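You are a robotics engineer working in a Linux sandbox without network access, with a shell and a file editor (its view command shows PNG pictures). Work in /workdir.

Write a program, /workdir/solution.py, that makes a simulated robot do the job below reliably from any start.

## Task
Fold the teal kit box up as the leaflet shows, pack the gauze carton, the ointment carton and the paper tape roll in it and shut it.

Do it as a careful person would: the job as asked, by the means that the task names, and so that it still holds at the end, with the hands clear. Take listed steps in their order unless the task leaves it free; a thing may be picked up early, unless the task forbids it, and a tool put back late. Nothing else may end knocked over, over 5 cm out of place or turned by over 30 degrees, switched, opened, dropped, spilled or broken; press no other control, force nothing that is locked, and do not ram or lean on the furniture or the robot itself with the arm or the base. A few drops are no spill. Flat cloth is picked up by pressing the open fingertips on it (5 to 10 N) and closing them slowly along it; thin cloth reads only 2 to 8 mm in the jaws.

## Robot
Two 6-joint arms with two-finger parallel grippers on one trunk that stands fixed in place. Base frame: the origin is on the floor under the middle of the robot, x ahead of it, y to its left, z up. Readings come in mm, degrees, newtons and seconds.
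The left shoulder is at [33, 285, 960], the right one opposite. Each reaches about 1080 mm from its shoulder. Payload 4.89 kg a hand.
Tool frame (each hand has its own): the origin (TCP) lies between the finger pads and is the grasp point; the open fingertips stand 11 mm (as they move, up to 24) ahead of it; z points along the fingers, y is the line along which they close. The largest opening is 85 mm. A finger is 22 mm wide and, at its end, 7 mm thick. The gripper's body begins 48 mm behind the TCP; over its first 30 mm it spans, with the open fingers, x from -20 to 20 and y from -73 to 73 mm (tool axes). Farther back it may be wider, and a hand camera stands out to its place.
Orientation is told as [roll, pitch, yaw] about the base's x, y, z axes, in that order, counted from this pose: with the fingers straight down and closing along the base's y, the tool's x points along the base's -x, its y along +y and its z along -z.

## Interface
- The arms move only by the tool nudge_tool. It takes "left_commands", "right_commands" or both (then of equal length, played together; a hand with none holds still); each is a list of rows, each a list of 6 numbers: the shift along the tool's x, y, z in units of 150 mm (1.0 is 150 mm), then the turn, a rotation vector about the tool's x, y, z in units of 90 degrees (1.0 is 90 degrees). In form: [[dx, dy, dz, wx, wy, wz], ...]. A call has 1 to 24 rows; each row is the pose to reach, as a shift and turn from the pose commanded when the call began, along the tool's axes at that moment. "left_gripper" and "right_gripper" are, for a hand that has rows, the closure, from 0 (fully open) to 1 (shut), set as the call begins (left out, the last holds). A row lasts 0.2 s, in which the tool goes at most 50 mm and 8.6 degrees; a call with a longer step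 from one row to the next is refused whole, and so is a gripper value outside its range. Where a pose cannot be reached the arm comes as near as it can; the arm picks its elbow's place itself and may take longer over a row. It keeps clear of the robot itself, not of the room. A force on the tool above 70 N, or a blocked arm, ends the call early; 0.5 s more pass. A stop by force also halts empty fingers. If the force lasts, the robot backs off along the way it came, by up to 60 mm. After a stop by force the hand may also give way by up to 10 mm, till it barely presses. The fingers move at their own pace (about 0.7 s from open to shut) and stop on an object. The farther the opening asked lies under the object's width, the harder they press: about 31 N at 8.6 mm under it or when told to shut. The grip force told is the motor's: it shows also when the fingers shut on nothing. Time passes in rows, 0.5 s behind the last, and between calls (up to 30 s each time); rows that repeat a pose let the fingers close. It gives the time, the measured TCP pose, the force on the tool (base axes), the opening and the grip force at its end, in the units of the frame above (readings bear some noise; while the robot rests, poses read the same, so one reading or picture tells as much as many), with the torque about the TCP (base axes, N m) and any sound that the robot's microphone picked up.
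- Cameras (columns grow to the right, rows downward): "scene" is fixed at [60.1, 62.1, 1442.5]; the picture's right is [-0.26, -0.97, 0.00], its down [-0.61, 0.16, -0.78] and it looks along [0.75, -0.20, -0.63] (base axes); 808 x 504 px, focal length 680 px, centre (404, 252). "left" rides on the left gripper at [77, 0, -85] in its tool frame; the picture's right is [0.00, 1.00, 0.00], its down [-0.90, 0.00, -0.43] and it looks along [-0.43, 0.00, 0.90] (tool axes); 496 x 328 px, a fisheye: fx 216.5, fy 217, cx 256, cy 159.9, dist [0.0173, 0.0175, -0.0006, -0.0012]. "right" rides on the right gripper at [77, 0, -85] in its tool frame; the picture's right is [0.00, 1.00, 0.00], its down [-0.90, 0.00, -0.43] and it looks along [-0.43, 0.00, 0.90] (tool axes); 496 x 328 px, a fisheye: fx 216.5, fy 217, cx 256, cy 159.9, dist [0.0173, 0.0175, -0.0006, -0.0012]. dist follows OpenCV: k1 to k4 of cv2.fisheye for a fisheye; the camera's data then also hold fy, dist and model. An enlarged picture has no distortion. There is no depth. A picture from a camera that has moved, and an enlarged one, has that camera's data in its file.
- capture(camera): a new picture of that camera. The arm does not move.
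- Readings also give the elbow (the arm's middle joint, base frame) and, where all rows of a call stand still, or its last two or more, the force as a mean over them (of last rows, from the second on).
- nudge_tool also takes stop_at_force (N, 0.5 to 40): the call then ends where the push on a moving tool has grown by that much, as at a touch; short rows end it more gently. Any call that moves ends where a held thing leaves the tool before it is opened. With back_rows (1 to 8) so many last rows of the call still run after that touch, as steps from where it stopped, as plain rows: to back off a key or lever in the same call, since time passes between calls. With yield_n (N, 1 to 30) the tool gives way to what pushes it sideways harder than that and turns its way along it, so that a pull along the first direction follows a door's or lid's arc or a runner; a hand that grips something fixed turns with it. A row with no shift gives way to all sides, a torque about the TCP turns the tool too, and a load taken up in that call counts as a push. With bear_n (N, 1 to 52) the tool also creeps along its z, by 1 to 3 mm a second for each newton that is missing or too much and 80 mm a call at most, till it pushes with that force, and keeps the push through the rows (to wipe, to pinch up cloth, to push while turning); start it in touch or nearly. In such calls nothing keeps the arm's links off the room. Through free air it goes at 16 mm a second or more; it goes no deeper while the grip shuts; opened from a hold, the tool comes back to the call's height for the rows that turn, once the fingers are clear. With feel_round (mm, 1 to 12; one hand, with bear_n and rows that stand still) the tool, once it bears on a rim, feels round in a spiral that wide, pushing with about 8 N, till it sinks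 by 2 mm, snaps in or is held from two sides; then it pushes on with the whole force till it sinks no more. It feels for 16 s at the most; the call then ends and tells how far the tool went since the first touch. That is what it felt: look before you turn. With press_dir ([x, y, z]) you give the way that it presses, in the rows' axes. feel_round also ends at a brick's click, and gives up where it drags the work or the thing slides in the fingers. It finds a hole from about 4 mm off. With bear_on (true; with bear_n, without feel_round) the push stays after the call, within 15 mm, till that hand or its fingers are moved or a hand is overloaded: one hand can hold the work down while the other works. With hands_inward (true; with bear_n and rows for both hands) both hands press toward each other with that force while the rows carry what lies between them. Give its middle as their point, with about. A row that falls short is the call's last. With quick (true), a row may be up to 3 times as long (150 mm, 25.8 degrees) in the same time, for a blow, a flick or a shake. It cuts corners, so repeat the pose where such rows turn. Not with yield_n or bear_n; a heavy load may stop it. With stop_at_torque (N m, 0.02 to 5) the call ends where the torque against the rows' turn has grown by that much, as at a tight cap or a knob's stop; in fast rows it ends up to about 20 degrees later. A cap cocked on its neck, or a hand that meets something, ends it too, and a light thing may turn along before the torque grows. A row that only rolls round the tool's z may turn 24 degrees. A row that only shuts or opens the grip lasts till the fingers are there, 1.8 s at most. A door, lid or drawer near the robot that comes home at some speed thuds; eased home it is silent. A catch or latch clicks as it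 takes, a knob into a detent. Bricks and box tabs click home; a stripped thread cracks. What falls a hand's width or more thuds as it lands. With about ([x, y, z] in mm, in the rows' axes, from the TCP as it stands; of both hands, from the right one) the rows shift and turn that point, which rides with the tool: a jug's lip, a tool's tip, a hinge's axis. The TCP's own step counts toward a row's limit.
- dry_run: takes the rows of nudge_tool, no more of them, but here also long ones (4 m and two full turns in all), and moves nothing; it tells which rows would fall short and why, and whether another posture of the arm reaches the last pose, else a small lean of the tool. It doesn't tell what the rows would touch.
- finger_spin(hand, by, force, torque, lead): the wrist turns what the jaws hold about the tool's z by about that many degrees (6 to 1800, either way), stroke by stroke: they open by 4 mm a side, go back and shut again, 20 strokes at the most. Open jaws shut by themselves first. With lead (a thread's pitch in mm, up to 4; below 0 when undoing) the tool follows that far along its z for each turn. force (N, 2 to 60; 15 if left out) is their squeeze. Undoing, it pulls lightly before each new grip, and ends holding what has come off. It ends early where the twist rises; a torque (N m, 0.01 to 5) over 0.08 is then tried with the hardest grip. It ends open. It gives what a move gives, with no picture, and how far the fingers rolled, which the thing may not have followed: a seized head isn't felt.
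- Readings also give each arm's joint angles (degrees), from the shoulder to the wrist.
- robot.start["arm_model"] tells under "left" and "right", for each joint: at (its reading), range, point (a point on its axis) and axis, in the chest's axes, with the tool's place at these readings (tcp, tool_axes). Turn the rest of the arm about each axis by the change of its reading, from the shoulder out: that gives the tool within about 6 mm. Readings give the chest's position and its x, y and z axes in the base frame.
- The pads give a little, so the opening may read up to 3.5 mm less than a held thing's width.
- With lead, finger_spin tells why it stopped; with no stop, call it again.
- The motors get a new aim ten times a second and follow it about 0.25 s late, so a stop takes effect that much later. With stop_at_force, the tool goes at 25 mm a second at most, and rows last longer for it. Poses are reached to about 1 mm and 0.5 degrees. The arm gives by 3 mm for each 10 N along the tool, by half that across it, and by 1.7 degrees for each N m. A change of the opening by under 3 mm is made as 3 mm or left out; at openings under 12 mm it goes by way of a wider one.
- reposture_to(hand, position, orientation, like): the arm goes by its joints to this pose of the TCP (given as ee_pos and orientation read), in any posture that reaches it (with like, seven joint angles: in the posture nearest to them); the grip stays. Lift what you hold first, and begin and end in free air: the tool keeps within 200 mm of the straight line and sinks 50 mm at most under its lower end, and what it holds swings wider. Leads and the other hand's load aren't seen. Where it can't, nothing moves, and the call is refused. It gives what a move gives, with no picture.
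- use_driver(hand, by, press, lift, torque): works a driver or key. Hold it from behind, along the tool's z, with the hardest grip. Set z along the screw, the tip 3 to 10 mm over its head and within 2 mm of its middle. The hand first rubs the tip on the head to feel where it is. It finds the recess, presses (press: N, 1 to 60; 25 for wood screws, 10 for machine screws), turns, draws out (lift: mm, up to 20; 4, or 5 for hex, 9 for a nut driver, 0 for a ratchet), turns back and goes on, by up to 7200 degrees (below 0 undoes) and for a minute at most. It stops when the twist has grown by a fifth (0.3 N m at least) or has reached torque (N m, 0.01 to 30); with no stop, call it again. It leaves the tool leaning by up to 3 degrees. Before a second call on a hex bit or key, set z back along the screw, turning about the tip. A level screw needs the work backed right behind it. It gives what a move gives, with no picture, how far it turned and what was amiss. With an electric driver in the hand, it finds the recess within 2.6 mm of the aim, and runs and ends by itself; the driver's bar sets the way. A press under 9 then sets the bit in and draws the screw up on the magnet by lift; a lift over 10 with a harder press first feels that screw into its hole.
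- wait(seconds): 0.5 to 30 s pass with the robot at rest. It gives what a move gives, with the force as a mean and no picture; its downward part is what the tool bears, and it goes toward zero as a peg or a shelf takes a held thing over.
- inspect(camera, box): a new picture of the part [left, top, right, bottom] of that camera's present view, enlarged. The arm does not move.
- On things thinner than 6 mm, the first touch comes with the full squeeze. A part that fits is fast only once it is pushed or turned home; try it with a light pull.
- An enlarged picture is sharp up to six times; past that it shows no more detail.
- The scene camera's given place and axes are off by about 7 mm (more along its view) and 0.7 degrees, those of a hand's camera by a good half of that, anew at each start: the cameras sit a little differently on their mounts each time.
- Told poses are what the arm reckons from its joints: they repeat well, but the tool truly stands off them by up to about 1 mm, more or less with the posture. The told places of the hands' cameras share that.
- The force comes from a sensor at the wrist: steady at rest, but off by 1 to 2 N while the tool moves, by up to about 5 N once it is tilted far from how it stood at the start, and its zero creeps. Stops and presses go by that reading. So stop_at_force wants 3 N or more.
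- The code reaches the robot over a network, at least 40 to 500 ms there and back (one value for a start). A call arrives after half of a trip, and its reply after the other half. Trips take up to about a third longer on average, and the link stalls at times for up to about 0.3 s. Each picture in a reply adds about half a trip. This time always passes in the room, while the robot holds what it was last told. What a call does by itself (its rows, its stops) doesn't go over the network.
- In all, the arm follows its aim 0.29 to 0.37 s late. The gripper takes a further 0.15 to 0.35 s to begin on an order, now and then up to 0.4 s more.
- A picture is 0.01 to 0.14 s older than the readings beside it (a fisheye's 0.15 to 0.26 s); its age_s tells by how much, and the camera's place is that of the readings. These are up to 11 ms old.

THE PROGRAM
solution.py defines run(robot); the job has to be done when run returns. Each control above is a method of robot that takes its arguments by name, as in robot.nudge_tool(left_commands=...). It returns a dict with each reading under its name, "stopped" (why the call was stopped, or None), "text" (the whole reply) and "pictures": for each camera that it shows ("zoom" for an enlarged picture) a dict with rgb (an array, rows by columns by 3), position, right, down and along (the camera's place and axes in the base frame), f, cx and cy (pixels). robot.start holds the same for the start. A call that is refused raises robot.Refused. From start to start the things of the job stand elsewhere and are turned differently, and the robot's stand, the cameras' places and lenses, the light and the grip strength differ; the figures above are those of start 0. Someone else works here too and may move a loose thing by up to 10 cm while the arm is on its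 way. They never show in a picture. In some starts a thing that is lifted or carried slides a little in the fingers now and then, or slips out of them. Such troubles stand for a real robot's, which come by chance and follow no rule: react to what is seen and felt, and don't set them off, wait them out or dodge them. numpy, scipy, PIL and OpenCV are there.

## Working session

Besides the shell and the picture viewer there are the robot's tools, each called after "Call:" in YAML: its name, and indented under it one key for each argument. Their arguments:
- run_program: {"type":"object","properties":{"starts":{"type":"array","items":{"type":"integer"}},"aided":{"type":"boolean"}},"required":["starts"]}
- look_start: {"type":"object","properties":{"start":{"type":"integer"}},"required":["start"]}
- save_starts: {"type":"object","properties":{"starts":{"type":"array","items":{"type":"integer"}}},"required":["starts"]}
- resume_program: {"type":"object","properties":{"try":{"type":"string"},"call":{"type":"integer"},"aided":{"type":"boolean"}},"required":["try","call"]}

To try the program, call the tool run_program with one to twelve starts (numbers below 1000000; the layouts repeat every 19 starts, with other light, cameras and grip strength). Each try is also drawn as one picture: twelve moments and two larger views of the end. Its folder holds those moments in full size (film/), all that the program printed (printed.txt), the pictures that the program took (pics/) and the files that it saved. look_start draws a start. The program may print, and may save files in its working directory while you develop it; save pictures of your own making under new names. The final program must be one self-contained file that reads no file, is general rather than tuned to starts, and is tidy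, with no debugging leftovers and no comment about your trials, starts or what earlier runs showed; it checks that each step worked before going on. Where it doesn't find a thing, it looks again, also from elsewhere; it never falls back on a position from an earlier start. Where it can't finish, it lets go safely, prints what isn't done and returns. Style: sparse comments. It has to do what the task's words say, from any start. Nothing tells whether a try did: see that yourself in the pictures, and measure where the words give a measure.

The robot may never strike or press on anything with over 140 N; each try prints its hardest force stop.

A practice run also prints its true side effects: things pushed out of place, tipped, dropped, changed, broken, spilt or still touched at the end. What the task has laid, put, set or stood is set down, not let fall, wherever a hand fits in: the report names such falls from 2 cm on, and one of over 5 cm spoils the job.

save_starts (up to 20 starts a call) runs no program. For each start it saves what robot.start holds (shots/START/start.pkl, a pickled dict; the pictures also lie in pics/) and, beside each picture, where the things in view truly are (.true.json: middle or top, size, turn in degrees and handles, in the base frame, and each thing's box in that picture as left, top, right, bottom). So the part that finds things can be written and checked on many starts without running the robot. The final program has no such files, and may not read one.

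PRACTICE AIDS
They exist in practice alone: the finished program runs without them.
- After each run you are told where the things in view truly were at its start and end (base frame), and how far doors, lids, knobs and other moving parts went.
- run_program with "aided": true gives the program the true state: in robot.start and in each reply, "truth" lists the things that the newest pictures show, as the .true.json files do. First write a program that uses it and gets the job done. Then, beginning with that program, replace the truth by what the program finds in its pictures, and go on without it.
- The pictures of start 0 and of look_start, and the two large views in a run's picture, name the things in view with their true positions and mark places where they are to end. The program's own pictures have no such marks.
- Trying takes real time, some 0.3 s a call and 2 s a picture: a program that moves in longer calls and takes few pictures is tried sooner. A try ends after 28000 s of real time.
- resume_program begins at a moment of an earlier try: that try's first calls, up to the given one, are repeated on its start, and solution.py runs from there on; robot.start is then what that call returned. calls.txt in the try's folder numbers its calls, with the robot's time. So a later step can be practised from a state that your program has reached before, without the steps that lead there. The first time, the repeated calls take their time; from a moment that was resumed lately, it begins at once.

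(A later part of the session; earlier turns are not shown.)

```bash
cd /workdir && cat sol/p7_bench.py; cat sol/d_hooks.py
```

```text
# ---------------------------------------------------------------- knowing where things are

TYPICAL_HEIGHT = 740.0  # of a table; a first guess only
TABLE_DEPTH = 550.0


class Bench:
    """The table with the box and the items on it, as last seen."""

    def __init__(self, robot):
        self.rig = Rig(robot)
        self.box = self.table = self.ends = self.leaflet = None
        self.items = {}
        self.doubts = (), ()  # hinges that a move may have changed, and guesses at how they stand
        self.chosen, self.shunned = [], []

    def survey(self):
        rig = self.rig
        views = list(rig.first_view.values())
        self.find_blank(views)
        self.find_room(views)
        for hand in HANDS:
            rig.grip(hand, 0)
        for hand in HANDS:
            self.park([OTHER[hand]])
            views += self.look_round(hand, apply(self.box.T, 55 * Y), (400, 400, 400, 260))
        self.park(HANDS)
        views += [rig.look('scene'), rig.look('scene', self.box.corners()) or rig.look('scene')]
        self.box = fit_box(self.box, views, cameras=rig.errors, height=20)[0]
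        self.find_room(views)
        self.feel_height()
        self.box = fit_box(self.box, views, reaches=(3, 2, 1.5), cameras=rig.errors)[0]
        self.find_room(views)

    def find_blank(self, views):
        for _ in range(2):
            for view in views:
                middle = teal_patch(view, TYPICAL_HEIGHT)
                if middle is None:
                    continue
                for error in self.rig.errors.values():
                    error[:] = 0
                box = search_box(Box(frame(p=middle)), views, 110, range(0, 360, 8))
                self.box = fit_box(box, views, reaches=(20, 12, 8, 5, 3, 2), cameras=self.rig.errors, height=20)[0]
                found, total = support(self.box, views, reach=4)
                if found > max(80, 0.5 * total):
                    return
            self.rig.move({h: shifted(self.rig.target[h], 80 * Z) for h in HANDS}, step=25, rest=2)
            views[:] = [self.rig.look(camera) for camera in self.rig.errors]
        raise Failed('the flat box was not found')

    def find_room(self, views):
        self.table = find_edge(self.box, views)
        if self.box.T[:3, 0] @ self.table[:3, 0] < 0:
            self.box = self.box.mirrored()
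        self.leaflet = find_leaflet(self.table, views)
        for name in SIZES:
            self.items[name] = find_item(name, views, self.table, *self.raster())
        things = [self.box.corners()] + [pose[:3, 3] + [[-20], [20]] * self.table[:3, 1] for pose in self.seen().values()]
        self.ends = find_ends(self.table, views, np.vstack(things))

    def raster(self):
        return np.arange(-TABLE_DEPTH - 20, 60, 3.0), np.arange(-640, 640, 3.0)

    def seen(self):
        return {name: pose for name, pose in self.items.items() if pose is not None}

    def lying_on(self, *panels):
        inverse = np.linalg.inv(self.box.T)
        return [name for name, pose in self.seen().items() if any(PANELS[p].holds((inverse @ pose)[:3, 3]) for p in panels)]

    def update(self, T, angles=None):
        """Notes the box's new pose and angles; what lies on it goes along."""
        for name in self.lying_on(*FLOORS):
            self.items[name] = T @ np.linalg.inv(self.box.T) @ self.items[name]
        self.box = Box(T, self.box.angles | (angles or {}))

    def walls(self, margin=0.0, but=None):
        """What the arms keep away from, other than the table's top and the box."""
        T, end = self.table, self.ends[1]
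        return [block(T, (-900, -2000, -700), (margin - TABLE_DEPTH, 2000, 1500)),
                block(T, (-900, -2000, 230 - margin), (margin - TABLE_DEPTH + 70, 2000, 380 + margin)),
                block(T, (-900, end - margin / 2, -700), (1500, end + 300, 1500)),
                block(self.leaflet, (0, -LEAFLET[1] / 2 - 8, -40), (LEAFLET[0] + 5, LEAFLET[1] / 2 + 8, 9 + margin))
                ] + [item_block(name, pose, -10) for name, pose in self.seen().items() if name != but]

    def obstacles(self, margin=0.0):
        top = block(self.table, (-TABLE_DEPTH, self.ends[0] - 100, -60), (0, self.ends[1], margin))
        return self.walls(margin) + [top] + moved_blocks(self.box.T, card(self.box.angles))

    def park(self, hands):
        """Takes hands to rest, where there is a free way."""
        for hand in hands:
            for blocks in (self.obstacles(margin=40), self.obstacles()):
                with contextlib.suppress(NoWay):
                    self.rig.travel({hand: rest_pose(hand, blocks)}, blocks)
                    break

    def look_round(self, hand, target, distances):
        """Pictures of a place from poses that differ as much as they can."""
        rig, poses, views = self.rig, [self.rig.target[hand]], []
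        for distance in distances:
            ways = look_ways(target, distance)
            costs, choices, _, _ = ways.rated(hand, np.eye(4), self.obstacles(margin=40), 300)
            easy = [ways.make(*choice)[0][0] for cost, choice in zip(costs, choices) if cost < costs[0] + 6]
            easy = [pose for pose in easy if abs(joints(hand, pose)[5]) < 120]
            if easy:
                poses.append(max(easy, key=lambda P: min(gap(P, Q)[1] + 100 * np.linalg.norm(P[:3, 2] - Q[:3, 2])
                                                         for Q in poses[-2:])))
        for pose in sorted(poses[1:], key=lambda P: joints(hand, P)[5]):
            try:
                rig.travel({hand: pose}, self.obstacles(margin=40))
            except NoWay:
                continue
            views.append(rig.look(hand))
        return views

    def plan(self, worker, helper=None):
        """Chooses hands and ways, if possible others than have led to trouble. Gives each hand's ways and choice."""
        for ways in filter(None, (worker, helper)):
            ways.shun(self.shunned)
        _, hand, *choices = choose(self.box.T, self.walls(), worker, helper)
        if hand is None:
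            raise NoWay('the arms cannot reach that')
        return [(h, ways, choice) for h, ways, choice in zip((hand, OTHER[hand]), (worker, helper), choices) if ways]

    def stages(self, part):
        _, ways, choice = part
        return [in_room(self.box.T, stage) for stage in ways.make(*choice)]

    def approach(self, worker, helper=None):
        """Brings the hands over the box for a move and looks again from there. Gives each hand and its stages."""
        parts = self.plan(worker, helper)
        for _ in range(2):
            self.rig.travel({part[0]: self.stages(part)[0][0] for part in parts}, self.obstacles(),
                            {hand: ways.opening for hand, ways, _ in parts})
            arrived = dict(self.rig.target)
            self.confirm()
            if all(max(gap(arrived[h], self.rig.target[h])) < 1 for h in HANDS):
                break
        else:
            self.rig.travel({part[0]: self.stages(part)[0][0] for part in parts}, self.obstacles())
        self.chosen = [choice for _, _, choice in parts]
        return [value for part in parts for value in (part[0], self.stages(part))]

    def confirm(self):
        before = self.box.T
        self.locate()
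        distance, angle = gap(before, self.box.T)
        if distance > 12 or angle > 4:
            raise Failed('the box has moved')

    def pictures(self, points):
        views = [self.rig.look(camera, points) for camera in self.rig.errors]
        return [view for view in views if view]

    def locate(self):
        """Looks where the box is and how the hinges in doubt stand."""
        hinges, guesses = self.doubts
        for attempt in range(3):
            views = self.better_pictures(apply(self.box.T, 40 * Y)) if attempt else self.pictures(self.box.corners())
            box = fit_box(self.box, views, reaches=(10, 6, 3))[0]
            if attempt:
                found = search_box(self.box, views, 130, range(-42, 43, 6))
                found = fit_box(found, views, reaches=(20, 12, 8, 5, 3))[0]
                box = max(box, found, key=lambda tried: support(tried, views)[0])
            box = likeliest(box, views, guesses)
            bent = {name: 2 for name, angle in box.angles.items() if abs(angle) > 3}
            fitted, spread = fit_box(box, views, bent | dict.fromkeys(hinges, 5), reaches=(5, 3, 2, 1.5))
            found, total = support(fitted, views)
            self.report(Box(fitted.T, box.angles | {name: fitted.angles[name] for name in hinges}), spread[:3], hinges, found, total, attempt)
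            if found > max(40, (0.55 if attempt else 0.7) * total) and spread[:3].max() < 0.8:
                self.update(fitted.T, box.angles | {name: fitted.angles[name] for name in hinges})
                self.doubts = (), ()
                return
        raise Failed('the box was not found again')

    def sight(self, name):
        """Looks where an item is: near its last place first, then all over the table."""
        last = self.items[name]
        for attempt in range(2 if last is None else 0, 4):
            if attempt < 2:
                around = last[:3, 3] + grid(*[span(-130, 130, 65)] * 2, [0])
                views = self.better_pictures(last[:3, 3]) if attempt else self.pictures(around)
                found = find_item(name, views, frame(p=last[:3, 3]), *[np.arange(-170, 170, 3.0)] * 2)
            else:
                views = self.better_pictures(apply(self.table, (-200, self.ends[attempt % 2] * 0.6, 0)))
                found = find_item(name, views, self.table, *self.raster())
            if found is not None:
                if last is not None:
                    period = {GAUZE: 90, OINTMENT: 180, TAPE: 1e-3}[name]
                    turn = wrap(heading(found[:3, 0]) - heading(last[:3, 0]), period)
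                    found = frame(rot(turn * Z) @ last[:3, :3], found[:3, 3])
                self.items[name] = found
                self.report_item(name)
                return
        raise Failed(f'the {name} was not found')

    def report_item(self, *_):
        pass

    def report(self, *_):
        pass

    def better_pictures(self, target):
        """From higher up and other sides, with the arms out of the scene camera's way."""
        rig, views = self.rig, []
        for hand in HANDS:
            self.park([OTHER[hand]])
            views += self.look_round(hand, target, (340, 300))
        self.park(HANDS)
        return views + [rig.look('scene')]

    def feel_height(self):
        """Touches the box's base to learn the table's height."""
        rig = self.rig
        (part,) = self.plan(press_ways(on_card((0, 0, 0), (-30, 0, 1)), [], most=10))
        hand, (above, touch, _) = part[0], self.stages(part)
        rig.travel({hand: above[0]}, self.obstacles())
        rig.move({hand: shifted(touch[0], 14 * Z)}, step=20, rest=2)
        if not rig.move({hand: shifted(touch[0], -14 * Z)}, step=1.5, stop_at_force=6):
            raise Failed('the finger did not meet the box')
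        rise = rig.pose(hand)[2, 3] - 0.3 - touch[0][2, 3]
        rig.move({hand: above[0]}, step=20, rest=2)
        self.box = self.box.moved(rise * Z)

    def press(self, poses, force=15.0):
        """Sets shut fingers down at these poses, and corrects their depth till they bear about that force."""
        rig = self.rig
        rig.move({h: shifted(pose, 12 * Z) for h, pose in poses.items()}, step=20, rest=3)
        idle = {h: rig.force(h)[2] for h in poses}
        depths = dict.fromkeys(poses, PRELOAD * force / 15)
        for _ in range(6):
            rig.move({h: shifted(pose, -depths[h] * Z) for h, pose in poses.items()}, step=5, rest=3, most=force + 25)
            missing = {h: force - (rig.force(h)[2] - idle[h]) for h in poses}
            if max(map(abs, missing.values())) < 3.5:
                return depths
            depths = {h: depths[h] + np.clip(0.35 * missing[h], -3, 3.5) for h in poses}
        raise Failed('a finger does not bear on the box as it should')

    def lift_off(self, hands, height=115.0):
        rig = self.rig
        level = self.table[2, 3] + height
        rig.move({h: shifted(rig.target[h], max(level - rig.target[h][2, 3], 0) * Z) for h in hands}, step=15, rest=2)
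        rig.trail = []
# ---- dev hooks
import pickle,time,traceback
np.set_printoptions(suppress=True,precision=1,linewidth=200)
TRUTH={}; RIG=[]; SHOWGRIP=False; LOG=open('log.txt','w',buffering=1)
def log(*a): print(*a,file=LOG)
def GAP(d):
    A=[Posture(h,frame(Rotation.from_euler('xyz',d[h+'_orientation'],degrees=True).as_matrix()@DOWN,d[h+'_ee_pos']),min(85,d[h+'_grip_width'])) for h in HANDS]
    G=np.linalg.norm(A[0].balls[:,None]-A[1].balls,axis=-1)-A[0].radii[:,None]-A[1].radii; i,k=np.unravel_index(G.argmin(),G.shape)
    return f'gap {G.min():.0f} {i-A[0].gripper},{k-A[1].gripper} own {A[0].own_room():.0f} {A[1].own_room():.0f}'
class Spy:
    def __init__(s,r): s.r=r; s.n=0; s.start=r.start; s.take(r.start); s.Refused=r.Refused
    def take(s,d):
        t=d.get('truth') or []
        if isinstance(t,dict): t=t.get('things',t)
        for x in t: TRUTH[x['name']]=x
        return d
    def __getattr__(s,name):
        def call(**k):
            s.n+=1; d=s.take(getattr(s.r,name)(**k))
            if d.get('stopped') and 'as was asked' not in d['stopped']: log('  STOP',s.n,d['stopped'][:70])
            for l in d['text'].splitlines():
                if l.startswith('heard'): log('  ',s.n,l[:50])
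                if 'out of reach' in l: log('  REACH',s.n,l[:10],l[l.index(':'):][:200],GAP(d))
            if name=='nudge_tool':
                for h in HANDS:
                    if h+'_gripper' in k and RIG and SHOWGRIP: log('   grip',s.n,h[0],round(85*(1-k[h+'_gripper']),1),d[h+'_grip_width'],d[h+'_grip_force'])
                F=[np.linalg.norm(d[h+'_force']) for h in HANDS]
                if max(F)>32: log('   force',s.n,np.array(d['left_force']),np.array(d['right_force']))
            return d
        return call
def true_angles(box):
    near,far=('right','left') if np.linalg.det(box.T)>0 else ('left','right')
    key={'front':'front wall','top':'wall top','inner':'inner wall','back':'back wall','lid':'lid'}
    out={}
    for n in NAMES[1:]:
        k=key.get(n,n.replace('near',near).replace('far',far).replace('wing','lid wing'))
        t=TRUTH.get('teal kit box '+k) if n!='flap' else next((v for m,v in TRUTH.items() if 'flap' in m),None)
        if t and 'now' in t: out[n]=t['now']
    return out
def short(n): return ''.join(w[0] for w in n.split()) if ' ' in n else n
def _report(self,box,spread,hinges,found,total,attempt):
    t=TRUTH.get('teal kit box'); A=true_angles(box) if t else {}
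    e=f"err {box.T[:2,3]-t['centre'][:2]} {wrap(heading(box.T[:3,1])-90-t['yaw']):.1f}" if t else ''
    L=np.linalg.inv(self.table)@box.T
    log(f' {self.rig.robot.n} see{attempt or ""} {L[0,3]:.0f},{L[1,3]:.0f},{wrap(heading(L[:3,0])):.1f}',e,f'{found/max(total,1):.2f}/{total} sd{spread.max():.1f}',
        *[f"{short(h)}={box.angles[h]:.0f}"+(f"({A[h]:.0f})" if h in A else '') for h in box.angles if h in hinges or (abs(A.get(h,box.angles[h])-box.angles[h])>5)])
Bench.report=_report
Job.note_trouble=lambda self,e: log(' TROUBLE',self.rig.robot.n,type(e).__name__,str(e)[:70],'in',*[f.name for f in traceback.extract_tb(e.__traceback__) if f.name!='g'][-4:])
def _ri(self,name):
    P=self.items[name]; t=TRUTH.get(name); L=np.linalg.inv(self.box.T)@P
    log(f' {self.rig.robot.n} {name[:5]} box {L[0,3]:.0f},{L[1,3]:.0f},{wrap(heading(L[:3,0]),180):.0f}',f"err {P[:2,3]-t['centre'][:2]} {wrap(heading(P[:3,0])-t['yaw'],90):.0f} z{t['centre'][2]:.0f}" if t else '')
Bench.report_item=_ri
_pics=Bench.pictures; _better=Bench.better_pictures
def _dumping(f):
    def g(self,points):
        V=f(self,points)
        if DUMP: pickle.dump(([dict(v.__dict__,rgb=v.rgb.round().astype(np.uint8),pixels=None) for v in V],self.box.T,self.box.angles,dict(TRUTH)),open(f'v{self.rig.robot.n:03d}.pkl','wb'))
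        return V
    return g
Bench.pictures=_dumping(_pics); Bench.better_pictures=_dumping(_better); DUMP=True
_plan=Bench.plan
def _planned(self,*a,**k):
    P=_plan(self,*a,**k); log('   plan',*[f'{h[0]}{[round(float(v)) for v in c]}'.replace(' ','') for h,_,c in P]); return P
Bench.plan=_planned
_ps=Job.plan_shift
def _pls(self,*a,**k):
    P=_ps(self,*a,**k)
    if P is None: return P
    log('   plan',P[1][0],'turn',P[0].turn,'lean',P[0].lean,*[[round(float(v)) for v in c[1]] for c in P[2:]]); return P
Job.plan_shift=_pls
_st=Job.plan_stations
def _pst(self):
    inv=np.linalg.inv(self.table)
    log('room: edge',self.table[:3,3],round(heading(self.table[:3,1]),1),'ends',np.round(self.ends),'leaflet',apply(inv,self.leaflet[:3,3]).round(),'box',apply(inv,self.box.T[:3,3]).round(),{n[0]:apply(inv,P[:3,3])[:2].round().tolist() for n,P in self.seen().items()})
    for n in self.seen(): _ri(self,n)
    _st(self); log('stations',*[f'{short(n)}:{self.along(self.stations[n]):.0f}' for n in STEPS],'d',self.direction(self.box.T))
Job.plan_stations=_pst
STATES={}
def dump(j): return dict(T=j.box.T,angles=j.box.angles,table=j.table,ends=j.ends,leaflet=j.leaflet,items=j.items,errors=j.rig.errors,bends=j.bends,stations=j.stations,coming=j.coming,opening=j.rig.opening,target=j.rig.target)
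def plain(v): return {k:plain(x) for k,x in v.items()} if isinstance(v,dict) else np.round(v,5).tolist() if v is not None else None
def restore(j,d):
    j.box=Box(np.array(d['T']),d['angles']); j.table=np.array(d['table']); j.ends=d['ends']; j.leaflet=np.array(d['leaflet'])
    j.items={k:None if v is None else np.array(v) for k,v in d['items'].items()}; j.bends.update({k:v for k,v in d['bends'].items() if k in j.bends}); j.rig.opening.update(d['opening'])
    j.stations={k:np.array(T) for k,T in d['stations'].items()}; j.coming=[np.array(T) for T in d['coming']]
    for k,v in d['errors'].items(): j.rig.errors[k][:]=v
def traced(cls,name):
    f=getattr(cls,name)
    def g(self,*a,**k):
        STATES[self.rig.robot.n]=plain(dump(self)) if self.table is not None else None
        pickle.dump(STATES,open('states.pkl','wb'))
        log(f'#{self.rig.robot.n} {name}',*[x if isinstance(x,str) else round(x) for x in a if isinstance(x,(str,int,float))])
        return f(self,*a,**k)
    setattr(cls,name,g)
for _n in ('plan_stations','drag','fold','lay_lid_flat','roll_over','carry','shut','shift_item','draw_near','change_station','push_in','let_go'):
    if hasattr(Job,_n): traced(Job,_n)
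_settle=Rig.settle
def _settled(self,hands):
    for h in hands:
        d,a=gap(self.pose(h),self.aim[h])
        if d>4 or a>2: log('   SHORT',self.robot.n,h,round(d),round(a),'q',np.array(self.reading[h+'_joint angles']),'want',joints(h,self.target[h]))
    _settle(self,hands)
Rig.settle=_settled
_check=Rig.check_grip
def _checked(self,h):
    log('   holds',self.robot.n,round(self.opening[h],1),self.width(h),self.squeeze(h)); return _check(self,h)
Rig.check_grip=_checked
_run=run
def run(robot):
    r=Spy(robot); r.n+=FIRST
    try:
        if not CODE: _run(r)
        else:
            j=Job(r)
            if STATE: restore(j,STATE)
            try: exec(CODE,globals()|{'j':j,'robot':r})
            finally: STATES[r.n]=j.box and plain(dump(j)); pickle.dump(STATES,open('states.pkl','wb'))
    except Exception: print(traceback.format_exc()[-400:]); log(traceback.format_exc()); robot.capture(camera='scene')
    t=TRUTH.get('teal kit box')
    if t: log('#',r.n,'end',{short(k):round(v) for k,v in true_angles(Box(np.eye(4))).items()})
def watch(j,keys,points=None):
    """dev: after every move, log true angles, tool poses and forces in box axes"""
    rig=j.rig; mv=rig.move; T=j.box.T; L=np.linalg.inv(T)
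    def g(paths,*a,**k):
        try: return mv(paths,*a,**k)
        finally:
            rig.look('scene',apply(T,grid((-95,95),(-130,0),(0,90)) if points is None else points)); A=true_angles(j.box); tb=TRUTH['teal kit box']
            log(' w',rig.robot.n,*[f'{short(k)}{A.get(k,-99):.0f}' for k in keys],*[f"{h[0]}{apply(L@rig.pose(h),(0,0,tip_lead(rig.width(h)))).round().astype(int).tolist()}F{(rig.force(h)@T[:3,:3]).round().astype(int).tolist()}w{rig.width(h):.0f}/{rig.reading[h+'_grip_force']:.0f}".replace(' ','') for h in (paths or HANDS)],'box',apply(L,tb['centre'])[:2].round(),round(wrap(tb['yaw']+90-heading(T[:3,1]))))
    rig.move=g
```

```bash
cd /workdir && ls runs | tail -12; python lg.py 059_start45 2>/dev/null | tail -40; ls runs/059_start45 | head
```

```text
057_start39
058_start32
058_start35
058_start36
058_start39
058_start52
059_start42
059_start43
059_start44
059_start45
059_start47
059_start58
== 059_start45
plan_stations -5,-71 d 1.0 drag drag fside 160 85(85) nside 157 89(90) ffe 156 96(94) nfe 156 91(89) drag fbe 156 94(94) nbe 156 90(89) front 90 
    REACH 201 left hand  : row 24 (row 24: the arm would meet the other arm; short by 7.0 mm and 6.0 degrees) gap 15 18,3 own 9 253
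    TROUBLE 201 Failed the left hand did not get to its place in travel move _settled settle
    REACH 202 left hand  : row 1 (row 1: the arm would meet the other arm; short by 7.0 mm and 6.0 degrees) gap 15 18,3 own 10 253
    TROUBLE 202 Failed the left hand did not get to its place in draw_back move _settled settle
    front 90 
    REACH 206 left hand  : row 1 (row 1: the arm would meet the other arm; short by 3.0 mm and 3.0 degrees) gap 15 18,3 own 10 253
    TROUBLE 206 Failed the left hand did not get to its place in travel move _settled settle
    REACH 207 left hand  : row 1 (row 1: the arm would meet the other arm; short by 8.0 mm and 7.0 degrees) gap 15 18,3 own 10 253
    front 90 
    REACH 211 left hand  : row 1 (row 1: the arm would meet the other arm; short by 3.0 mm and 3.0 degrees) gap 15 18,3 own 10 253
    TROUBLE 211 Failed the left hand did not get to its place in travel move _settled settle
    REACH 212 left hand  : row 1 (row 1: the arm would meet the other arm; short by 8.0 mm and 7.0 degrees) gap 15 18,3 own 10 253
    front 90 
    REACH 216 left hand  : row 1 (row 1: the arm would meet the other arm; short by 3.0 mm and 3.0 degrees) gap 15 18,3 own 10 253
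    TROUBLE 216 Failed the left hand did not get to its place in travel move _settled settle
    REACH 217 left hand  : row 1 (row 1: the arm would meet the other arm; short by 8.0 mm and 7.0 degrees) gap 15 18,3 own 10 253
    front 90 
    REACH 221 left hand  : row 1 (row 1: the arm would meet the other arm; short by 3.0 mm and 3.0 degrees) gap 15 18,3 own 10 253
    TROUBLE 221 Failed the left hand did not get to its place in travel move _settled settle
    let_go 
    REACH 222 left hand  : row 1 (row 1: the arm would meet the other arm; short by 8.0 mm and 7.0 degrees) gap 15 18,3 own 10 253
    # 225 end {'front': 0, 'top': 0, 'inner': 0, 'back': 0, 'lid': 0, 'flap': 0, 'ns': 90, 'nfe': 89, 'nbe': 89, '
calls.txt
film
film.png
log.txt
pics
printed.txt
solution.py
states.pkl
v037.pkl
v045.pkl
```

```bash
cd /workdir && cat lg.py t_dry.py tb.py; cat sol/p6_ways.py | head -150
```

```text
import sys,re,glob
# lg.py RUN [full]: the noteworthy lines of the dev logs
for f in sorted(glob.glob(f'runs/{sys.argv[1]}*/log.txt')):
    L=open(f).read().splitlines(); print('==',f.split('/')[1]); step=''; out=[]
    for l in L:
        if l.startswith('#'): step=l; out.append(re.sub(r'^#(\d+) (fold )?','',l).replace('far ','f').replace('near ','n').replace('front ear','fe').replace('back ear','be').replace('shift_item ','').replace(' carton','').replace('paper ','')); continue
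        if l.startswith('stations'): out.append(','.join(dict.fromkeys(re.findall(r':(-?\d+)',l)))+l[l.index(' d '):]); continue
        m=re.match(r' (\d+) see(\d?) \S+ (?:err \[\s*(\S+)\s+(\S+)\s*\] (\S+) )?\s*(\S+)/\S+ sd\S+(.*)',l)
        if m:
            bad=m[3] and (max(abs(float(m[3])),abs(float(m[4])))>2.5 or abs(float(m[5]))>1.3)
            if m[2] or bad or float(m[6])<.7: out.append('\n    '+l.strip()[:150]+'\n   ')
            elif m[7] and '=' in m[7]: out.append(m[7].strip().split()[0].split('=')[1] if len(m[7].split())<4 else '['+m[7].strip()+']')
        elif 'TROUBLE' in l or 'REACH' in l or ('STOP' in l and 'left the tool' not in l) or 'thud' in l or 'Error' in l or 'force' in l: out.append('\n    '+l.strip()[:150]+'\n   ')
        elif 'click' in l: out.append('click')
    s=re.sub(r'\n   +\n','\n',' '.join(out)); print(s[:int(sys.argv[2]) if len(sys.argv)>2 else 2200])
exec(open('t_st.py').read().rsplit("if __name__",1)[0])
import traceback
class Ghost:
    Refused=KeyError
    def __init__(s,n): s.start=pickle.load(open(f'shots/{n}/start.pkl','rb')); s.d={k:v for k,v in s.start.items() if k!='pictures'}; s.d['text']=''; s.job=None; s.n=0; s.rows=0; s.reset()
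    def reset(s): s.least={}
    def wait(s,seconds): return s.d
    def nudge_tool(s,**k):
        s.n+=1; d=dict(s.d); d['stopped']=None; d['text']=''; arms={}; j=s.job
        for h in HANDS:
            P=j.rig.pose(h); rows=np.array(k[h+'_commands']); Q=np.array([P@frame(rot(r[3:]*90),r[:3]*150) for r in rows]); s.rows+=len(rows)/2
            if h+'_gripper' in k: d[h+'_grip_width']=85*(1-k[h+'_gripper'])
            d[h+'_ee_pos']=Q[-1][:3,3]; d[h+'_orientation']=Rotation.from_matrix(Q[-1][:3,:3]@DOWN).as_euler('xyz',degrees=True)
            a=arms[h]=Posture(h,Q,d[h+'_grip_width'],j.rig.load[h]); W=j.walls(); q=joints(h,Q)
            for n,v in (('leaf',a.room(W[3:4])),('wall',a.room(W[:3])),('own',a.own_room()),('q',np.minimum(q-JOINT_LOW,JOINT_HIGH-q))): s.least[n]=min(s.least.get(n,999),v.min())
        s.least['arms']=min(s.least.get('arms',999),ball_gaps(arms['left'].balls,arms['left'].shy_radii,arms['right'].balls,arms['right'].shy_radii).min())
        s.d=d; return d
class Dry(Job):
    def __init__(s,n):
        g=Ghost(n); super().__init__(g); g.job=s; j=job(n); s.table,s.ends,s.leaflet,s.items,s.box=j.table,j.ends,j.leaflet,j.items,j.box
        s.rig.look=lambda *a:None; s.rig.squeeze=lambda h:10; s.log=[]
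    def survey(s):
        for h in HANDS: s.rig.grip(h,0)
        k=0
        for h in HANDS: s.park([OTHER[h]]); k+=len(s.look_round(h,apply(s.box.T,55*Y),(400,400,400,260)))
        s.park(HANDS); s.log.append(f'views{k}')
    def locate(s,*a,**k): pass
    def sight(s,*a): pass
    def press(s,poses,force=15):
        s.rig.move({h:shifted(p,-5*Z) for h,p in poses.items()}); s.rig.heard+='click'*(force==18)*2; return dict.fromkeys(poses,5.)
    def note_trouble(s,e): s.log.append('TROUBLE '+str(e)[:40]+' '+'/'.join(f.name for f in traceback.extract_tb(e.__traceback__)[-3:]))
    def plan(s,*a,**k):
        P=Job.plan(s,*a,**k); s.log.append(P[0][0][0]) if V else 0; return P
    def shift_item(s,n,P,*a):
        Job.shift_item(s,n,P,*a); s.log.append('moved '+n[0]) if not a else 0
V=os.environ.get('V')
if __name__=='__main__':
  for n in map(int,sys.argv[1:]):
    j=Dry(n); g=j.rig.robot; t0=time.process_time(); out=[]
    steps=[('prep',j.prepare)]+[(short(m),j.fold_panel,m) for m in STEPS[:-1]]+[(m[0].upper(),j.put_in,m) for m in SIZES]+[('close',j.close),('go',j.let_go)]
    for name,f,*a in steps:
        g.reset(); j.log=[]
        try:
            f(*a)
            if os.environ.get('BP') and name!='go': j.log.append(f'bp{len(j.better_pictures(apply(j.box.T,40*Y)))}')
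        except Failed as e: out.append(f'{name} FAILED {e} {j.log[:2]}'); break
        low={k:round(v) for k,v in g.least.items() if v<{'leaf':6,'wall':10,'own':5,'q':0,'arms':3}[k]}
        if low or j.log: out.append(f"{name}:{' '.join(j.log)}{low or ''}")
    print(n,f'calls {g.n} rows {g.rows:.0f} cpu {time.process_time()-t0:.0f}',[round(j.along(T)) for T in list(j.stations.values())[::-1]][::2],'; '.join(out),flush=True)
import pickle,json,time,sys,glob,os
for p in sorted(glob.glob('sol/p[1-8]*.py')):
    if 'survey' not in p: exec(compile(open(p).read(),p,'exec'))
np.set_printoptions(suppress=True,precision=1,linewidth=200)
class Still:
    def __init__(s,n): s.start=pickle.load(open(f'shots/{n}/start.pkl','rb'))
def truth(s):
    T={}
    for c in ('scene','left','right'):
        for t in json.load(open(f'shots/{s}/pics/000_{c}.true.json'))['things']: T[t['name']]=t
    return T
def sheet(I,cols,w,h=.64,name='/tmp/a.png'):
    I=[cv2.resize(np.clip(np.nan_to_num(i),0,255).astype(np.uint8),(w,int(w*h)),interpolation=cv2.INTER_AREA) for i in I]
    while len(I)%cols: I.append(I[0]*0)
    cv2.imwrite(name,np.vstack([np.hstack(I[k:k+cols]) for k in range(0,len(I),cols)])[:,:,::-1])
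def first(s):
    f=f'/tmp/first{s}.pkl'
    rig=Rig(Still(s)); V=list(rig.first_view.values())
    if os.path.exists(f):
        T,E=pickle.load(open(f,'rb')); rig.errors.update(E); return rig,V,Box(T)
    b=search_box(Box(frame(p=teal_patch(V[0],740))),V,110,range(0,360,8))
    b,sd=fit_box(b,V,reaches=(20,12,8,5,3,2),cameras=rig.errors,height=20)
    pickle.dump((b.T,rig.errors),open(f,'wb'))
    return rig,V,b
def restored(run,call=None):
    f=sorted(glob.glob(f'runs/{run}*/states.pkl'))[0]; S=pickle.load(open(f,'rb')); d=S[call or max(S)]; s=int(f.split('start')[1].split('/')[0].split('_')[0])%19
    j=Job(Still(s)); j.box=Box(np.array(d['T']),d['angles']); j.table=np.array(d['table']); j.ends=d['ends']; j.leaflet=np.array(d['leaflet'])
    j.items={k:None if v is None else np.array(v) for k,v in d['items'].items()}; j.rig.opening.update(d['opening']); j.rig.target={h:np.array(v) for h,v in d['target'].items()}; j.rig.aim=dict(j.rig.target)
    j.stations={k:np.array(T) for k,T in d['stations'].items()}; j.coming=[np.array(T) for T in d['coming']]; return j
# ---------------------------------------------------------------- choosing among ways to do a move

NEVER = 1e3


def strain(room, comfort):
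    return np.where(room < 0, NEVER, 10 * np.clip(1 - room / comfort, 0, 1) ** 2)


class Ways:
    """Ways for one hand to do a move. Make turns a choice into the stages of a path, in the work's axes;
    the last entry of a choice is its cost. The gripper keeps off the blocks; its pads may meet the touched.
    In so many last poses, the work rides along."""

    def __init__(self, make, choices, blocks=(), touched=(), opening=0.0, load=(), riding=0):
        self.make, self.opening, self.load, self.blocks = make, opening, load, list(blocks)
        paths = np.array([np.concatenate(make(*choice[:-1])) for choice in choices])
        grip = np.array([*gripper_balls(opening), *load])
        balls = carried(paths[:, :paths.shape[1] - riding], grip)
        costs = (np.array([choice[-1] for choice in choices], float)
                 + strain(clearance(balls, grip[:, 3], blocks).min(1), 6) / 2
                 + strain(clearance(balls[..., PADS:, :], grip[PADS:, 3], touched).min(1), 10) / 2)
        good = np.flatnonzero(costs < NEVER / 2)
        self.choices, self.costs = [choices[k][:-1] for k in good], costs[good]
        ends = np.cumsum([len(stage) for stage in make(*choices[0][:-1])]) - 1
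        self.paths = paths[good][:, np.union1d(ends, np.linspace(0, ends[-1], 7).round().astype(int))]

    def shun(self, choices):
        self.costs = self.costs + [4 * choices.count(choice) for choice in self.choices]

    def rated(self, hand, T, walls, keep):
        """The best of them for this hand: their costs, their choices, and the arm's balls on the way."""
        poses = in_room(T, self.paths)
        q = joints(hand, poses)
        slack = np.minimum(q - JOINT_LOW, JOINT_HIGH - q).min((1, 2), initial=NEVER)
        costs = self.costs + strain(slack, 20) + NEVER * (np.abs(np.diff(q[..., 5])) > 150).any(1)
        tall = [b for b in moved_blocks(T, self.blocks) if b[0][2, 3] > T[2, 3] + 70]
        left, good = [k for k in np.argsort(costs) if costs[k] < NEVER], []
        while left and len(good) < keep / 2:
            batch, left = left[:keep], left[keep:]
            arm = Posture(hand, poses[batch], self.opening, self.load)
            costs[batch] += (strain(arm.own_room().min(1), 40) + strain(arm.room(walls).min(1), 25)
                             + strain(arm.room(tall, arm.gripper).min(1), 25))
            good += [k for k in batch if costs[k] < NEVER]
        good.sort(key=costs.__getitem__)
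        arm = Posture(hand, poses[good], self.opening, self.load)
        return costs[good], [self.choices[k] for k in good], arm.balls[:, :, PADS - 2:], arm.shy_radii[PADS - 2:]


def choose(T, walls, worker, helper=None, hands=HANDS, keep=80):
    """The cost of the easiest way to do a move, the working hand, and the choices for it and the helping hand."""
    best = (NEVER, None, None, None)
    for hand in hands:
        costs, choices, balls, radii = worker.rated(hand, T, walls, keep)
        if not choices or costs[0] >= best[0]:
            continue
        if helper is None:
            idle = Posture(OTHER[hand], rest_pose(OTHER[hand], walls), WIDEST)
            other_costs, other_choices, others, other_radii = np.zeros(1), [None], idle.balls[None, None], idle.shy_radii + 12
        else:
            other_costs, other_choices, others, other_radii = helper.rated(OTHER[hand], T, walls, 3 * keep)
        for cost, choice, arm in zip(costs, choices, balls):
            count = np.searchsorted(other_costs, best[0] - cost - 0.3)
            if count == 0:
                break
            gaps = np.full(count, 500.0)
            for pose in arm:
                near = np.flatnonzero(gaps > 0)
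                gaps[near] = np.minimum(gaps[near], ball_gaps(pose, radii, others[near], other_radii).min(1))
            totals = cost + other_costs[:count] + strain(gaps - 4, 30)
            if totals.min() < best[0]:
                best = (totals.min(), hand, choice, other_choices[totals.argmin()])
    return best


# ---------------------------------------------------------------- the moves, in box axes

EDGE = 46.0  # where the table's edge runs under the box
TABLE_TOP = [block(np.eye(4), (-600, -900, -30), (EDGE, 900, 0))]
WALL_TOP = 50.8
PRELOAD = 5.0  # a finger that is sent this far into the card presses with about 15 N
FINGER = grid((-11, 11), (-7, 7), np.arange(-30, 0.1))  # the edges of the shut fingers, from the middle of their tip
SPINS = range(0, 360, 30)


def tilt(spin, lean_x=0.0, lean_y=0.0):
    """Fingers down, the camera to -x at spin 0; the wrist leans toward +x and +y."""
    return rot([-lean_y, lean_x, 0]) @ rot(spin * Z) @ DOWN


def tool(point, R, anchor=(0, 0, 24)):
    return frame(R, np.asarray(point, float) - R @ anchor)


def standing(point, R):
    """Shut fingers that stand on a level face at this point."""
    return tool(np.asarray(point, float) - (FINGER @ R[2]).min() * Z, R)


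def touching(name, angles, R, spot):
    """Shut fingers that touch a panel's outer face, their tip behind this spot of it."""
    F = panel_frame(name, angles)
    points = FINGER @ R.T @ F[:3, :3]
    reach = points[PANELS[name].holds(points + spot), 2].max()
    return tool(apply(F, spot - (SKIN + reach) * Z), R)


def raised(pose, height):
    return frame(pose[:3, :3], [*pose[:2, 3], height])


def swept(angles, name, last):
    """All panels as obstacles, one of them on its way to this angle."""
    still = [n for n in NAMES if n not in family(name)]
    return card(angles, still) + [b for a in span(angles[name], last, 30) for b in card(angles | {name: a}, family(name))]


def beside(angles, name):
    """The table and the panels that stay still while this one is folded."""
    return TABLE_TOP + card(angles, [n for n in NAMES if n not in family(name) + [PANELS[name].parent]])


def leans(most, step=10):
    steps = np.arange(-most, most + 1, step)
    return [(x, y) for x in steps for y in steps if np.hypot(x, y) <= most + 1]


def press_ways(spots, blocks, most=30, strokes=(np.eye(4),)):
    """A shut finger comes down on one of the spots (x, y, z, cost), and may drag the card by these motions.
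    Stages: above, touching, dragging."""
    def make(x, y, z, spin, lean_x, lean_y):
        pose = standing((x, y, z), tilt(spin, lean_x, lean_y))
        return [raised(pose, 115)], [pose], [stroke @ pose for stroke in strokes]

    choices = [(x, y, z, spin, *lean, cost + np.hypot(*lean) / 20)
               for x, y, z, cost in spots for spin in SPINS for lean in leans(most, most / 2)]
    return Ways(make, choices, higher_than(spots[0][2] + 6, blocks), TABLE_TOP, riding=len(strokes))


def look_ways(target, distance, most=30):
    """The hand's camera gets the target into the clear part of its picture."""
    def make(spin, lean_x, lean_y):
        return [[tool(target, tilt(spin, lean_x, lean_y), np.array([77, 0, -85]) + distance * unit(np.array([-0.1, 0, 1])))]]

    return Ways(make, [(spin, *lean, np.hypot(*lean) / 20) for spin in SPINS for lean in leans(most, most / 2)])


def on_card(*spots):
    return [(x, y, 2 * SKIN, cost) for x, y, cost in spots]
```

```bash
cd /workdir && sed -n 195,203p runs/059_start45/calls.txt | cut -c1-400; cat t_hist.py; grep -h REACH runs/*/log.txt | sed 's/.*hand *: *//' | sed 's/row [0-9]*//g' | cut -c1-140 | sort | uniq -c | sort -rn | head -30
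```

```text
195 497.4 s nudge_tool
196 501.5 s nudge_tool
197 504.0 s nudge_tool
198 504.1 s inspect
199 504.2 s capture
200 504.4 s capture
201 510.9 s nudge_tool
202 511.8 s nudge_tool
203 511.9 s inspect
import pickle,glob,sys
import numpy as np
K=['left side','right side','left front ear','right front ear','left back ear','right back ear','front wall','wall top','inner wall','back wall','lid']
for run in sys.argv[1:]:
    run,*lim=run.split(':'); lo,hi=(map(int,lim) if lim else (0,9999)); print(run,K); last=None
    for f in sorted(glob.glob(f'runs/{run}/v*.pkl'),key=lambda f:int(f.split('/v')[1][:-4])):
        n=int(f.split('/v')[1][:-4])
        if not lo<=n<=hi: continue
        V,T,A,TR=pickle.load(open(f,'rb'))
        r=[round(TR.get('teal kit box '+k,{}).get('now',-99)) for k in K]
        if r!=last: print(n,*[f'{v:4d}' for v in r])
        last=r
      4  (: the arm would meet the other arm; short by 9.0 mm and 8.0 degrees) gap 21 18,3 own 32 256
      4  (: the arm would meet the other arm; short by 8.0 mm and 7.0 degrees) gap 15 18,3 own 10 253
      4  (: the arm would meet the other arm; short by 3.0 mm and 3.0 degrees) gap 15 18,3 own 10 253
      3  (: the arm would meet the other arm; short by 3.0 mm and 3.0 degrees) gap 21 18,3 own 32 256
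      1  (: the arm would meet the robot's body; short by 6.0 mm and 0.0 degrees) gap 94 -19,-20 own 267 69
      1  (: the arm would meet the robot's body; short by 6.0 mm and 0.0 degrees) gap 93 -19,-20 own 267 68
      1  (: the arm would meet the robot's body; short by 6.0 mm and 0.0 degrees) gap 90 -19,-19 own 267 64
      1  (: the arm would meet the robot's body; short by 3.0 mm and 0.0 degrees) gap 90 -19,-19 own 267 65
      1  (: the arm would meet the other arm; short by 7.0 mm and 6.0 degrees) gap 21 18,3 own 32 256
      1  (: the arm would meet the other arm; short by 7.0 mm and 6.0 degrees) gap 15 18,3 own 9 253
      1  (: the arm would meet the other arm; short by 7.0 mm and 6.0 degrees) gap 15 18,3 own 10 253
      1  (: the arm would meet the other arm; short by 6.0 mm and 5.0 degrees) gap 21 18,3 own 32 256
      1  (: the arm would meet the other arm; short by 4.0 mm and 3.0 degrees) gap 21 18,3 own 32 256
```

```bash
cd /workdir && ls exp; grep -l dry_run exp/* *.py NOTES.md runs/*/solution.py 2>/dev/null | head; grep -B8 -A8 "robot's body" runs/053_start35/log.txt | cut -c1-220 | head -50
```

```text
cal.txt
crush.txt
e1.py
e10.py
e11.py
e12.py
e13.py
e2.py
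e3.py
e4.py
e5.py
e6.py
e7.py
e8.py
e9.py
survey.py
exp/cal.txt
NOTES.md
runs/049_start0/solution.py
 200 see -47,-13,0.4 err [-0.6  0.5] 0.3 0.94/491 sd0.2 fbe=94(93)
#200 fold near back ear 156
   plan r[180,0,0] l[-10,-20,3,0,0,-30]
 207 see -48,-13,0.4 err [-0.1  0.7] 0.3 0.95/489 sd0.2
 222 see -48,-14,0.4 err [0.5 1.2] 0.3 0.93/501 sd0.2 nbe=90(92)
#222 fold front 90
   plan r[180,68,12] l[10,-5,3,30,0,0]
 227 see -48,-14,0.5 err [1.  1.5] 0.3 0.91/477 sd0.2
  REACH 232 right hand : row 7 (row 7: the arm would meet the robot's body; short by 6.0 mm and 0.0 degrees) gap 94 -19,-20 own 267 69
   SHORT 232 right 6 0 q [ -46.7   51.7    0.   152.6  173.1   26.  -124. ] want [ -45.3   52.9  152.4  176.8   25.2 -120.9]
  REACH 233 right hand : row 2 (row 2: the arm would meet the robot's body; short by 6.0 mm and 0.0 degrees) gap 93 -19,-20 own 267 68
   SHORT 233 right 52 0 q [ -46.4   51.8    0.   152.6  173.8   25.9 -123.5] want [ -45.3   37.4  154.2  163.1   25.2 -120.9]
 TROUBLE 233 Failed the right hand did not get to its place in fold move _settled settle
  REACH 234 right hand : row 20 (row 20: the arm would meet the robot's body; short by 3.0 mm and 0.0 degrees) gap 90 -19,-19 own 267 65
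   SHORT 234 right 9 0 q [ -45.5   52.6    0.   153.3  177.1   25.  -121.2] want [ -46.7   51.6  152.6  172.8   26.  -124.2]
  REACH 235 right hand : row 1 (row 1: the arm would meet the robot's body; short by 6.0 mm and 0.0 degrees) gap 90 -19,-19 own 267 64
   SHORT 235 right 60 0 q [ -45.5   52.6    0.   153.4  177.2   25.  -121.1] want [ -59.1   45.9  154.6  152.7   33.9 -143. ]
 TROUBLE 235 Failed the right hand did not get to its place in draw_back move _settled settle
 238 see -50,-11,-0.7 err [1.2 0. ] 0.1 0.49/265 sd0.6 front=-0(12) top=20(0)
 254 see1 -50,-13,-0.7 err [-0.4  1.5] 0.2 0.93/861 sd0.2 front=13(12)
#254 fold front 90
   plan r[180,76,24] l[10,-5,3,210,0,0]
 259 see -50,-14,-0.7 err [-0.4  1.9] 0.2 0.90/392 sd0.2
 271 see -51,-11,-0.5 err [-0.   1.5] 0.4 0.89/348 sd0.3 front=45(44)
```

```bash
cd /workdir && cat exp/cal.txt; cat mk.py; sed -n 150,423p sol/p6_ways.py | grep -n "def lift_ways" -A32
```

```text
rng=np.random.default_rng(1); rig=j.rig; out=[]
def rnd():
    return frame(tilt(rng.choice(SPINS),*rng.uniform(-40,40,2)),[rng.uniform(430,850),rng.uniform(-330,330),rng.uniform(770,900)])
def ok(h,P):
    q=joints(h,P); return ((q>JOINT_LOW+3)&(q<JOINT_HIGH-3)).all() and Posture(h,P,85).own_room().min()>15
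def pair(P):
    A=[Posture(h,P[h],85) for h in HANDS]; D=A[0].balls[:,None]-A[1].balls
    G=np.linalg.norm(D,axis=-1)-A[0].radii[:,None]-A[1].radii; i,k=np.unravel_index(G.argmin(),G.shape); return G.min(),unit(D[i,k]),i-A[0].gripper,k-A[1].gripper
while len(out)<260:
    P={h:rnd() for h in HANDS}
    if not all(ok(h,P[h]) for h in HANDS): continue
    g,d,i,k=pair(P)
    if not 75<g<120 or (max(i,k)<0 and rng.random()<.6): continue
    m=HANDS[rng.integers(2)]; d=d*(1 if m=='right' else -1)
    R={h:chain(h,np.linspace(joints(h,rig.pose(h)),joints(h,P[h]),7)[1:])[0] for h in HANDS}
    if min(pair({h:R[h][n] for h in HANDS})[0] for n in range(6))<70: continue
    R={h:np.concatenate([R[h],[shifted(P[h],d*7*(n+1)*(h==m)) for n in range(18)]]) for h in HANDS}
    if not ok(m,R[m][6:]) or pair({h:R[h][-1] for h in HANDS})[0]>25: continue
    C={h+'_commands':[[*(S[:3,3]/150),*(rotvec(S[:3,:3])/90)] for S in np.linalg.inv(rig.pose(h))@R[h]] for h in HANDS}
    try: out.append((R,m,robot.r.dry_run(**C)['text']))
    except robot.Refused as e: log('ref',str(e)[:200]); out.append(None)
pickle.dump(out,open('cal.pkl','wb'))
import sys,glob,pickle
# mk.py ["stmt;;stmt" [RUN CALL]]  -> solution.py with dev hooks
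s=''.join(open(p).read() for p in sorted(glob.glob('sol/p[1-8]*.py')))+open('sol/d_hooks.py').read()
s+=f"\nCODE={(sys.argv[1].replace(';;',chr(10)) if len(sys.argv)>1 else '')!r}\n"
if len(sys.argv)>2:
    S=pickle.load(open(sorted(glob.glob(f'runs/{sys.argv[2]}*/states.pkl'))[0],'rb')); s+=f'STATE={S[int(sys.argv[3])]!r}\nFIRST={sys.argv[3]}\n'
else: s+='STATE=None\nFIRST=0\n'
open('solution.py','w').write(s)
70:def lift_ways(angles, name, bend):
71-    """A finger that lies nearly level lifts a wall or the flap by its overhanging end. Stages as for a side."""
72-    panel = PANELS[name]
73-    spot = np.array([64, 284, 0]) if name == 'flap' else np.array([76, 74 * panel.out[1], 0]) + 26 * panel.out
74-
75-    def make(spin, lean, sideways):
76-        def at(angle):
77-            return touching(name, angles | {name: angle}, rot(sideways * Z) @ tilt(spin, lean), spot)
78-
79-        start, back = at(min(angles[name], 60) - 16), [at(a) for a in span(bend - 10, 10, 20)]
80-        outside, off = shifted(start, 60 * X), shifted(back[-1], 70 * X)
81-        return ([raised(outside, 115)], [outside], [start], [at(a) for a in span(angles[name] - 10, bend, 12)], back,
82-                [off, raised(off, 115)])
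83-
84-    beside_wing = name == 'back'
85-    choices = [(spin, lean, turn, (spin == 0) + abs(lean - 64) / 5 + abs(turn) / 8)
86-               for spin in (0, 180) for lean in (52, 60, 68, 76) for turn in (-24, -12, 0, 12, 24)
87-               if not beside_wing or (lean >= 60 and turn <= 0)]
88-    return Ways(make, choices, beside(angles, name))
89-
90-
91-def lower_ways(angles):
92-    """A finger lays the raised lid flat again. Stages: above, down."""
93-    def make(spin, lean_x, lean_y):
94-        way = [standing(apply(panel_frame('lid', {'back': a}), (0, 220, SKIN)), tilt(spin, lean_x, lean_y))
95-               for a in np.linspace(angles['back'] + angles['lid'] + 15, 0, 8)]
96-        return [shifted(way[0], 40 * Z)], way
97-
98-    choices = [(spin, *lean, np.hypot(*lean) / 20) for spin in SPINS for lean in leans(30, 15) if lean[1] <= 0]
99-    return Ways(make, choices, card(angles, ['near side', 'far side']))
100-
101-
102-def top_ways(angles):
```

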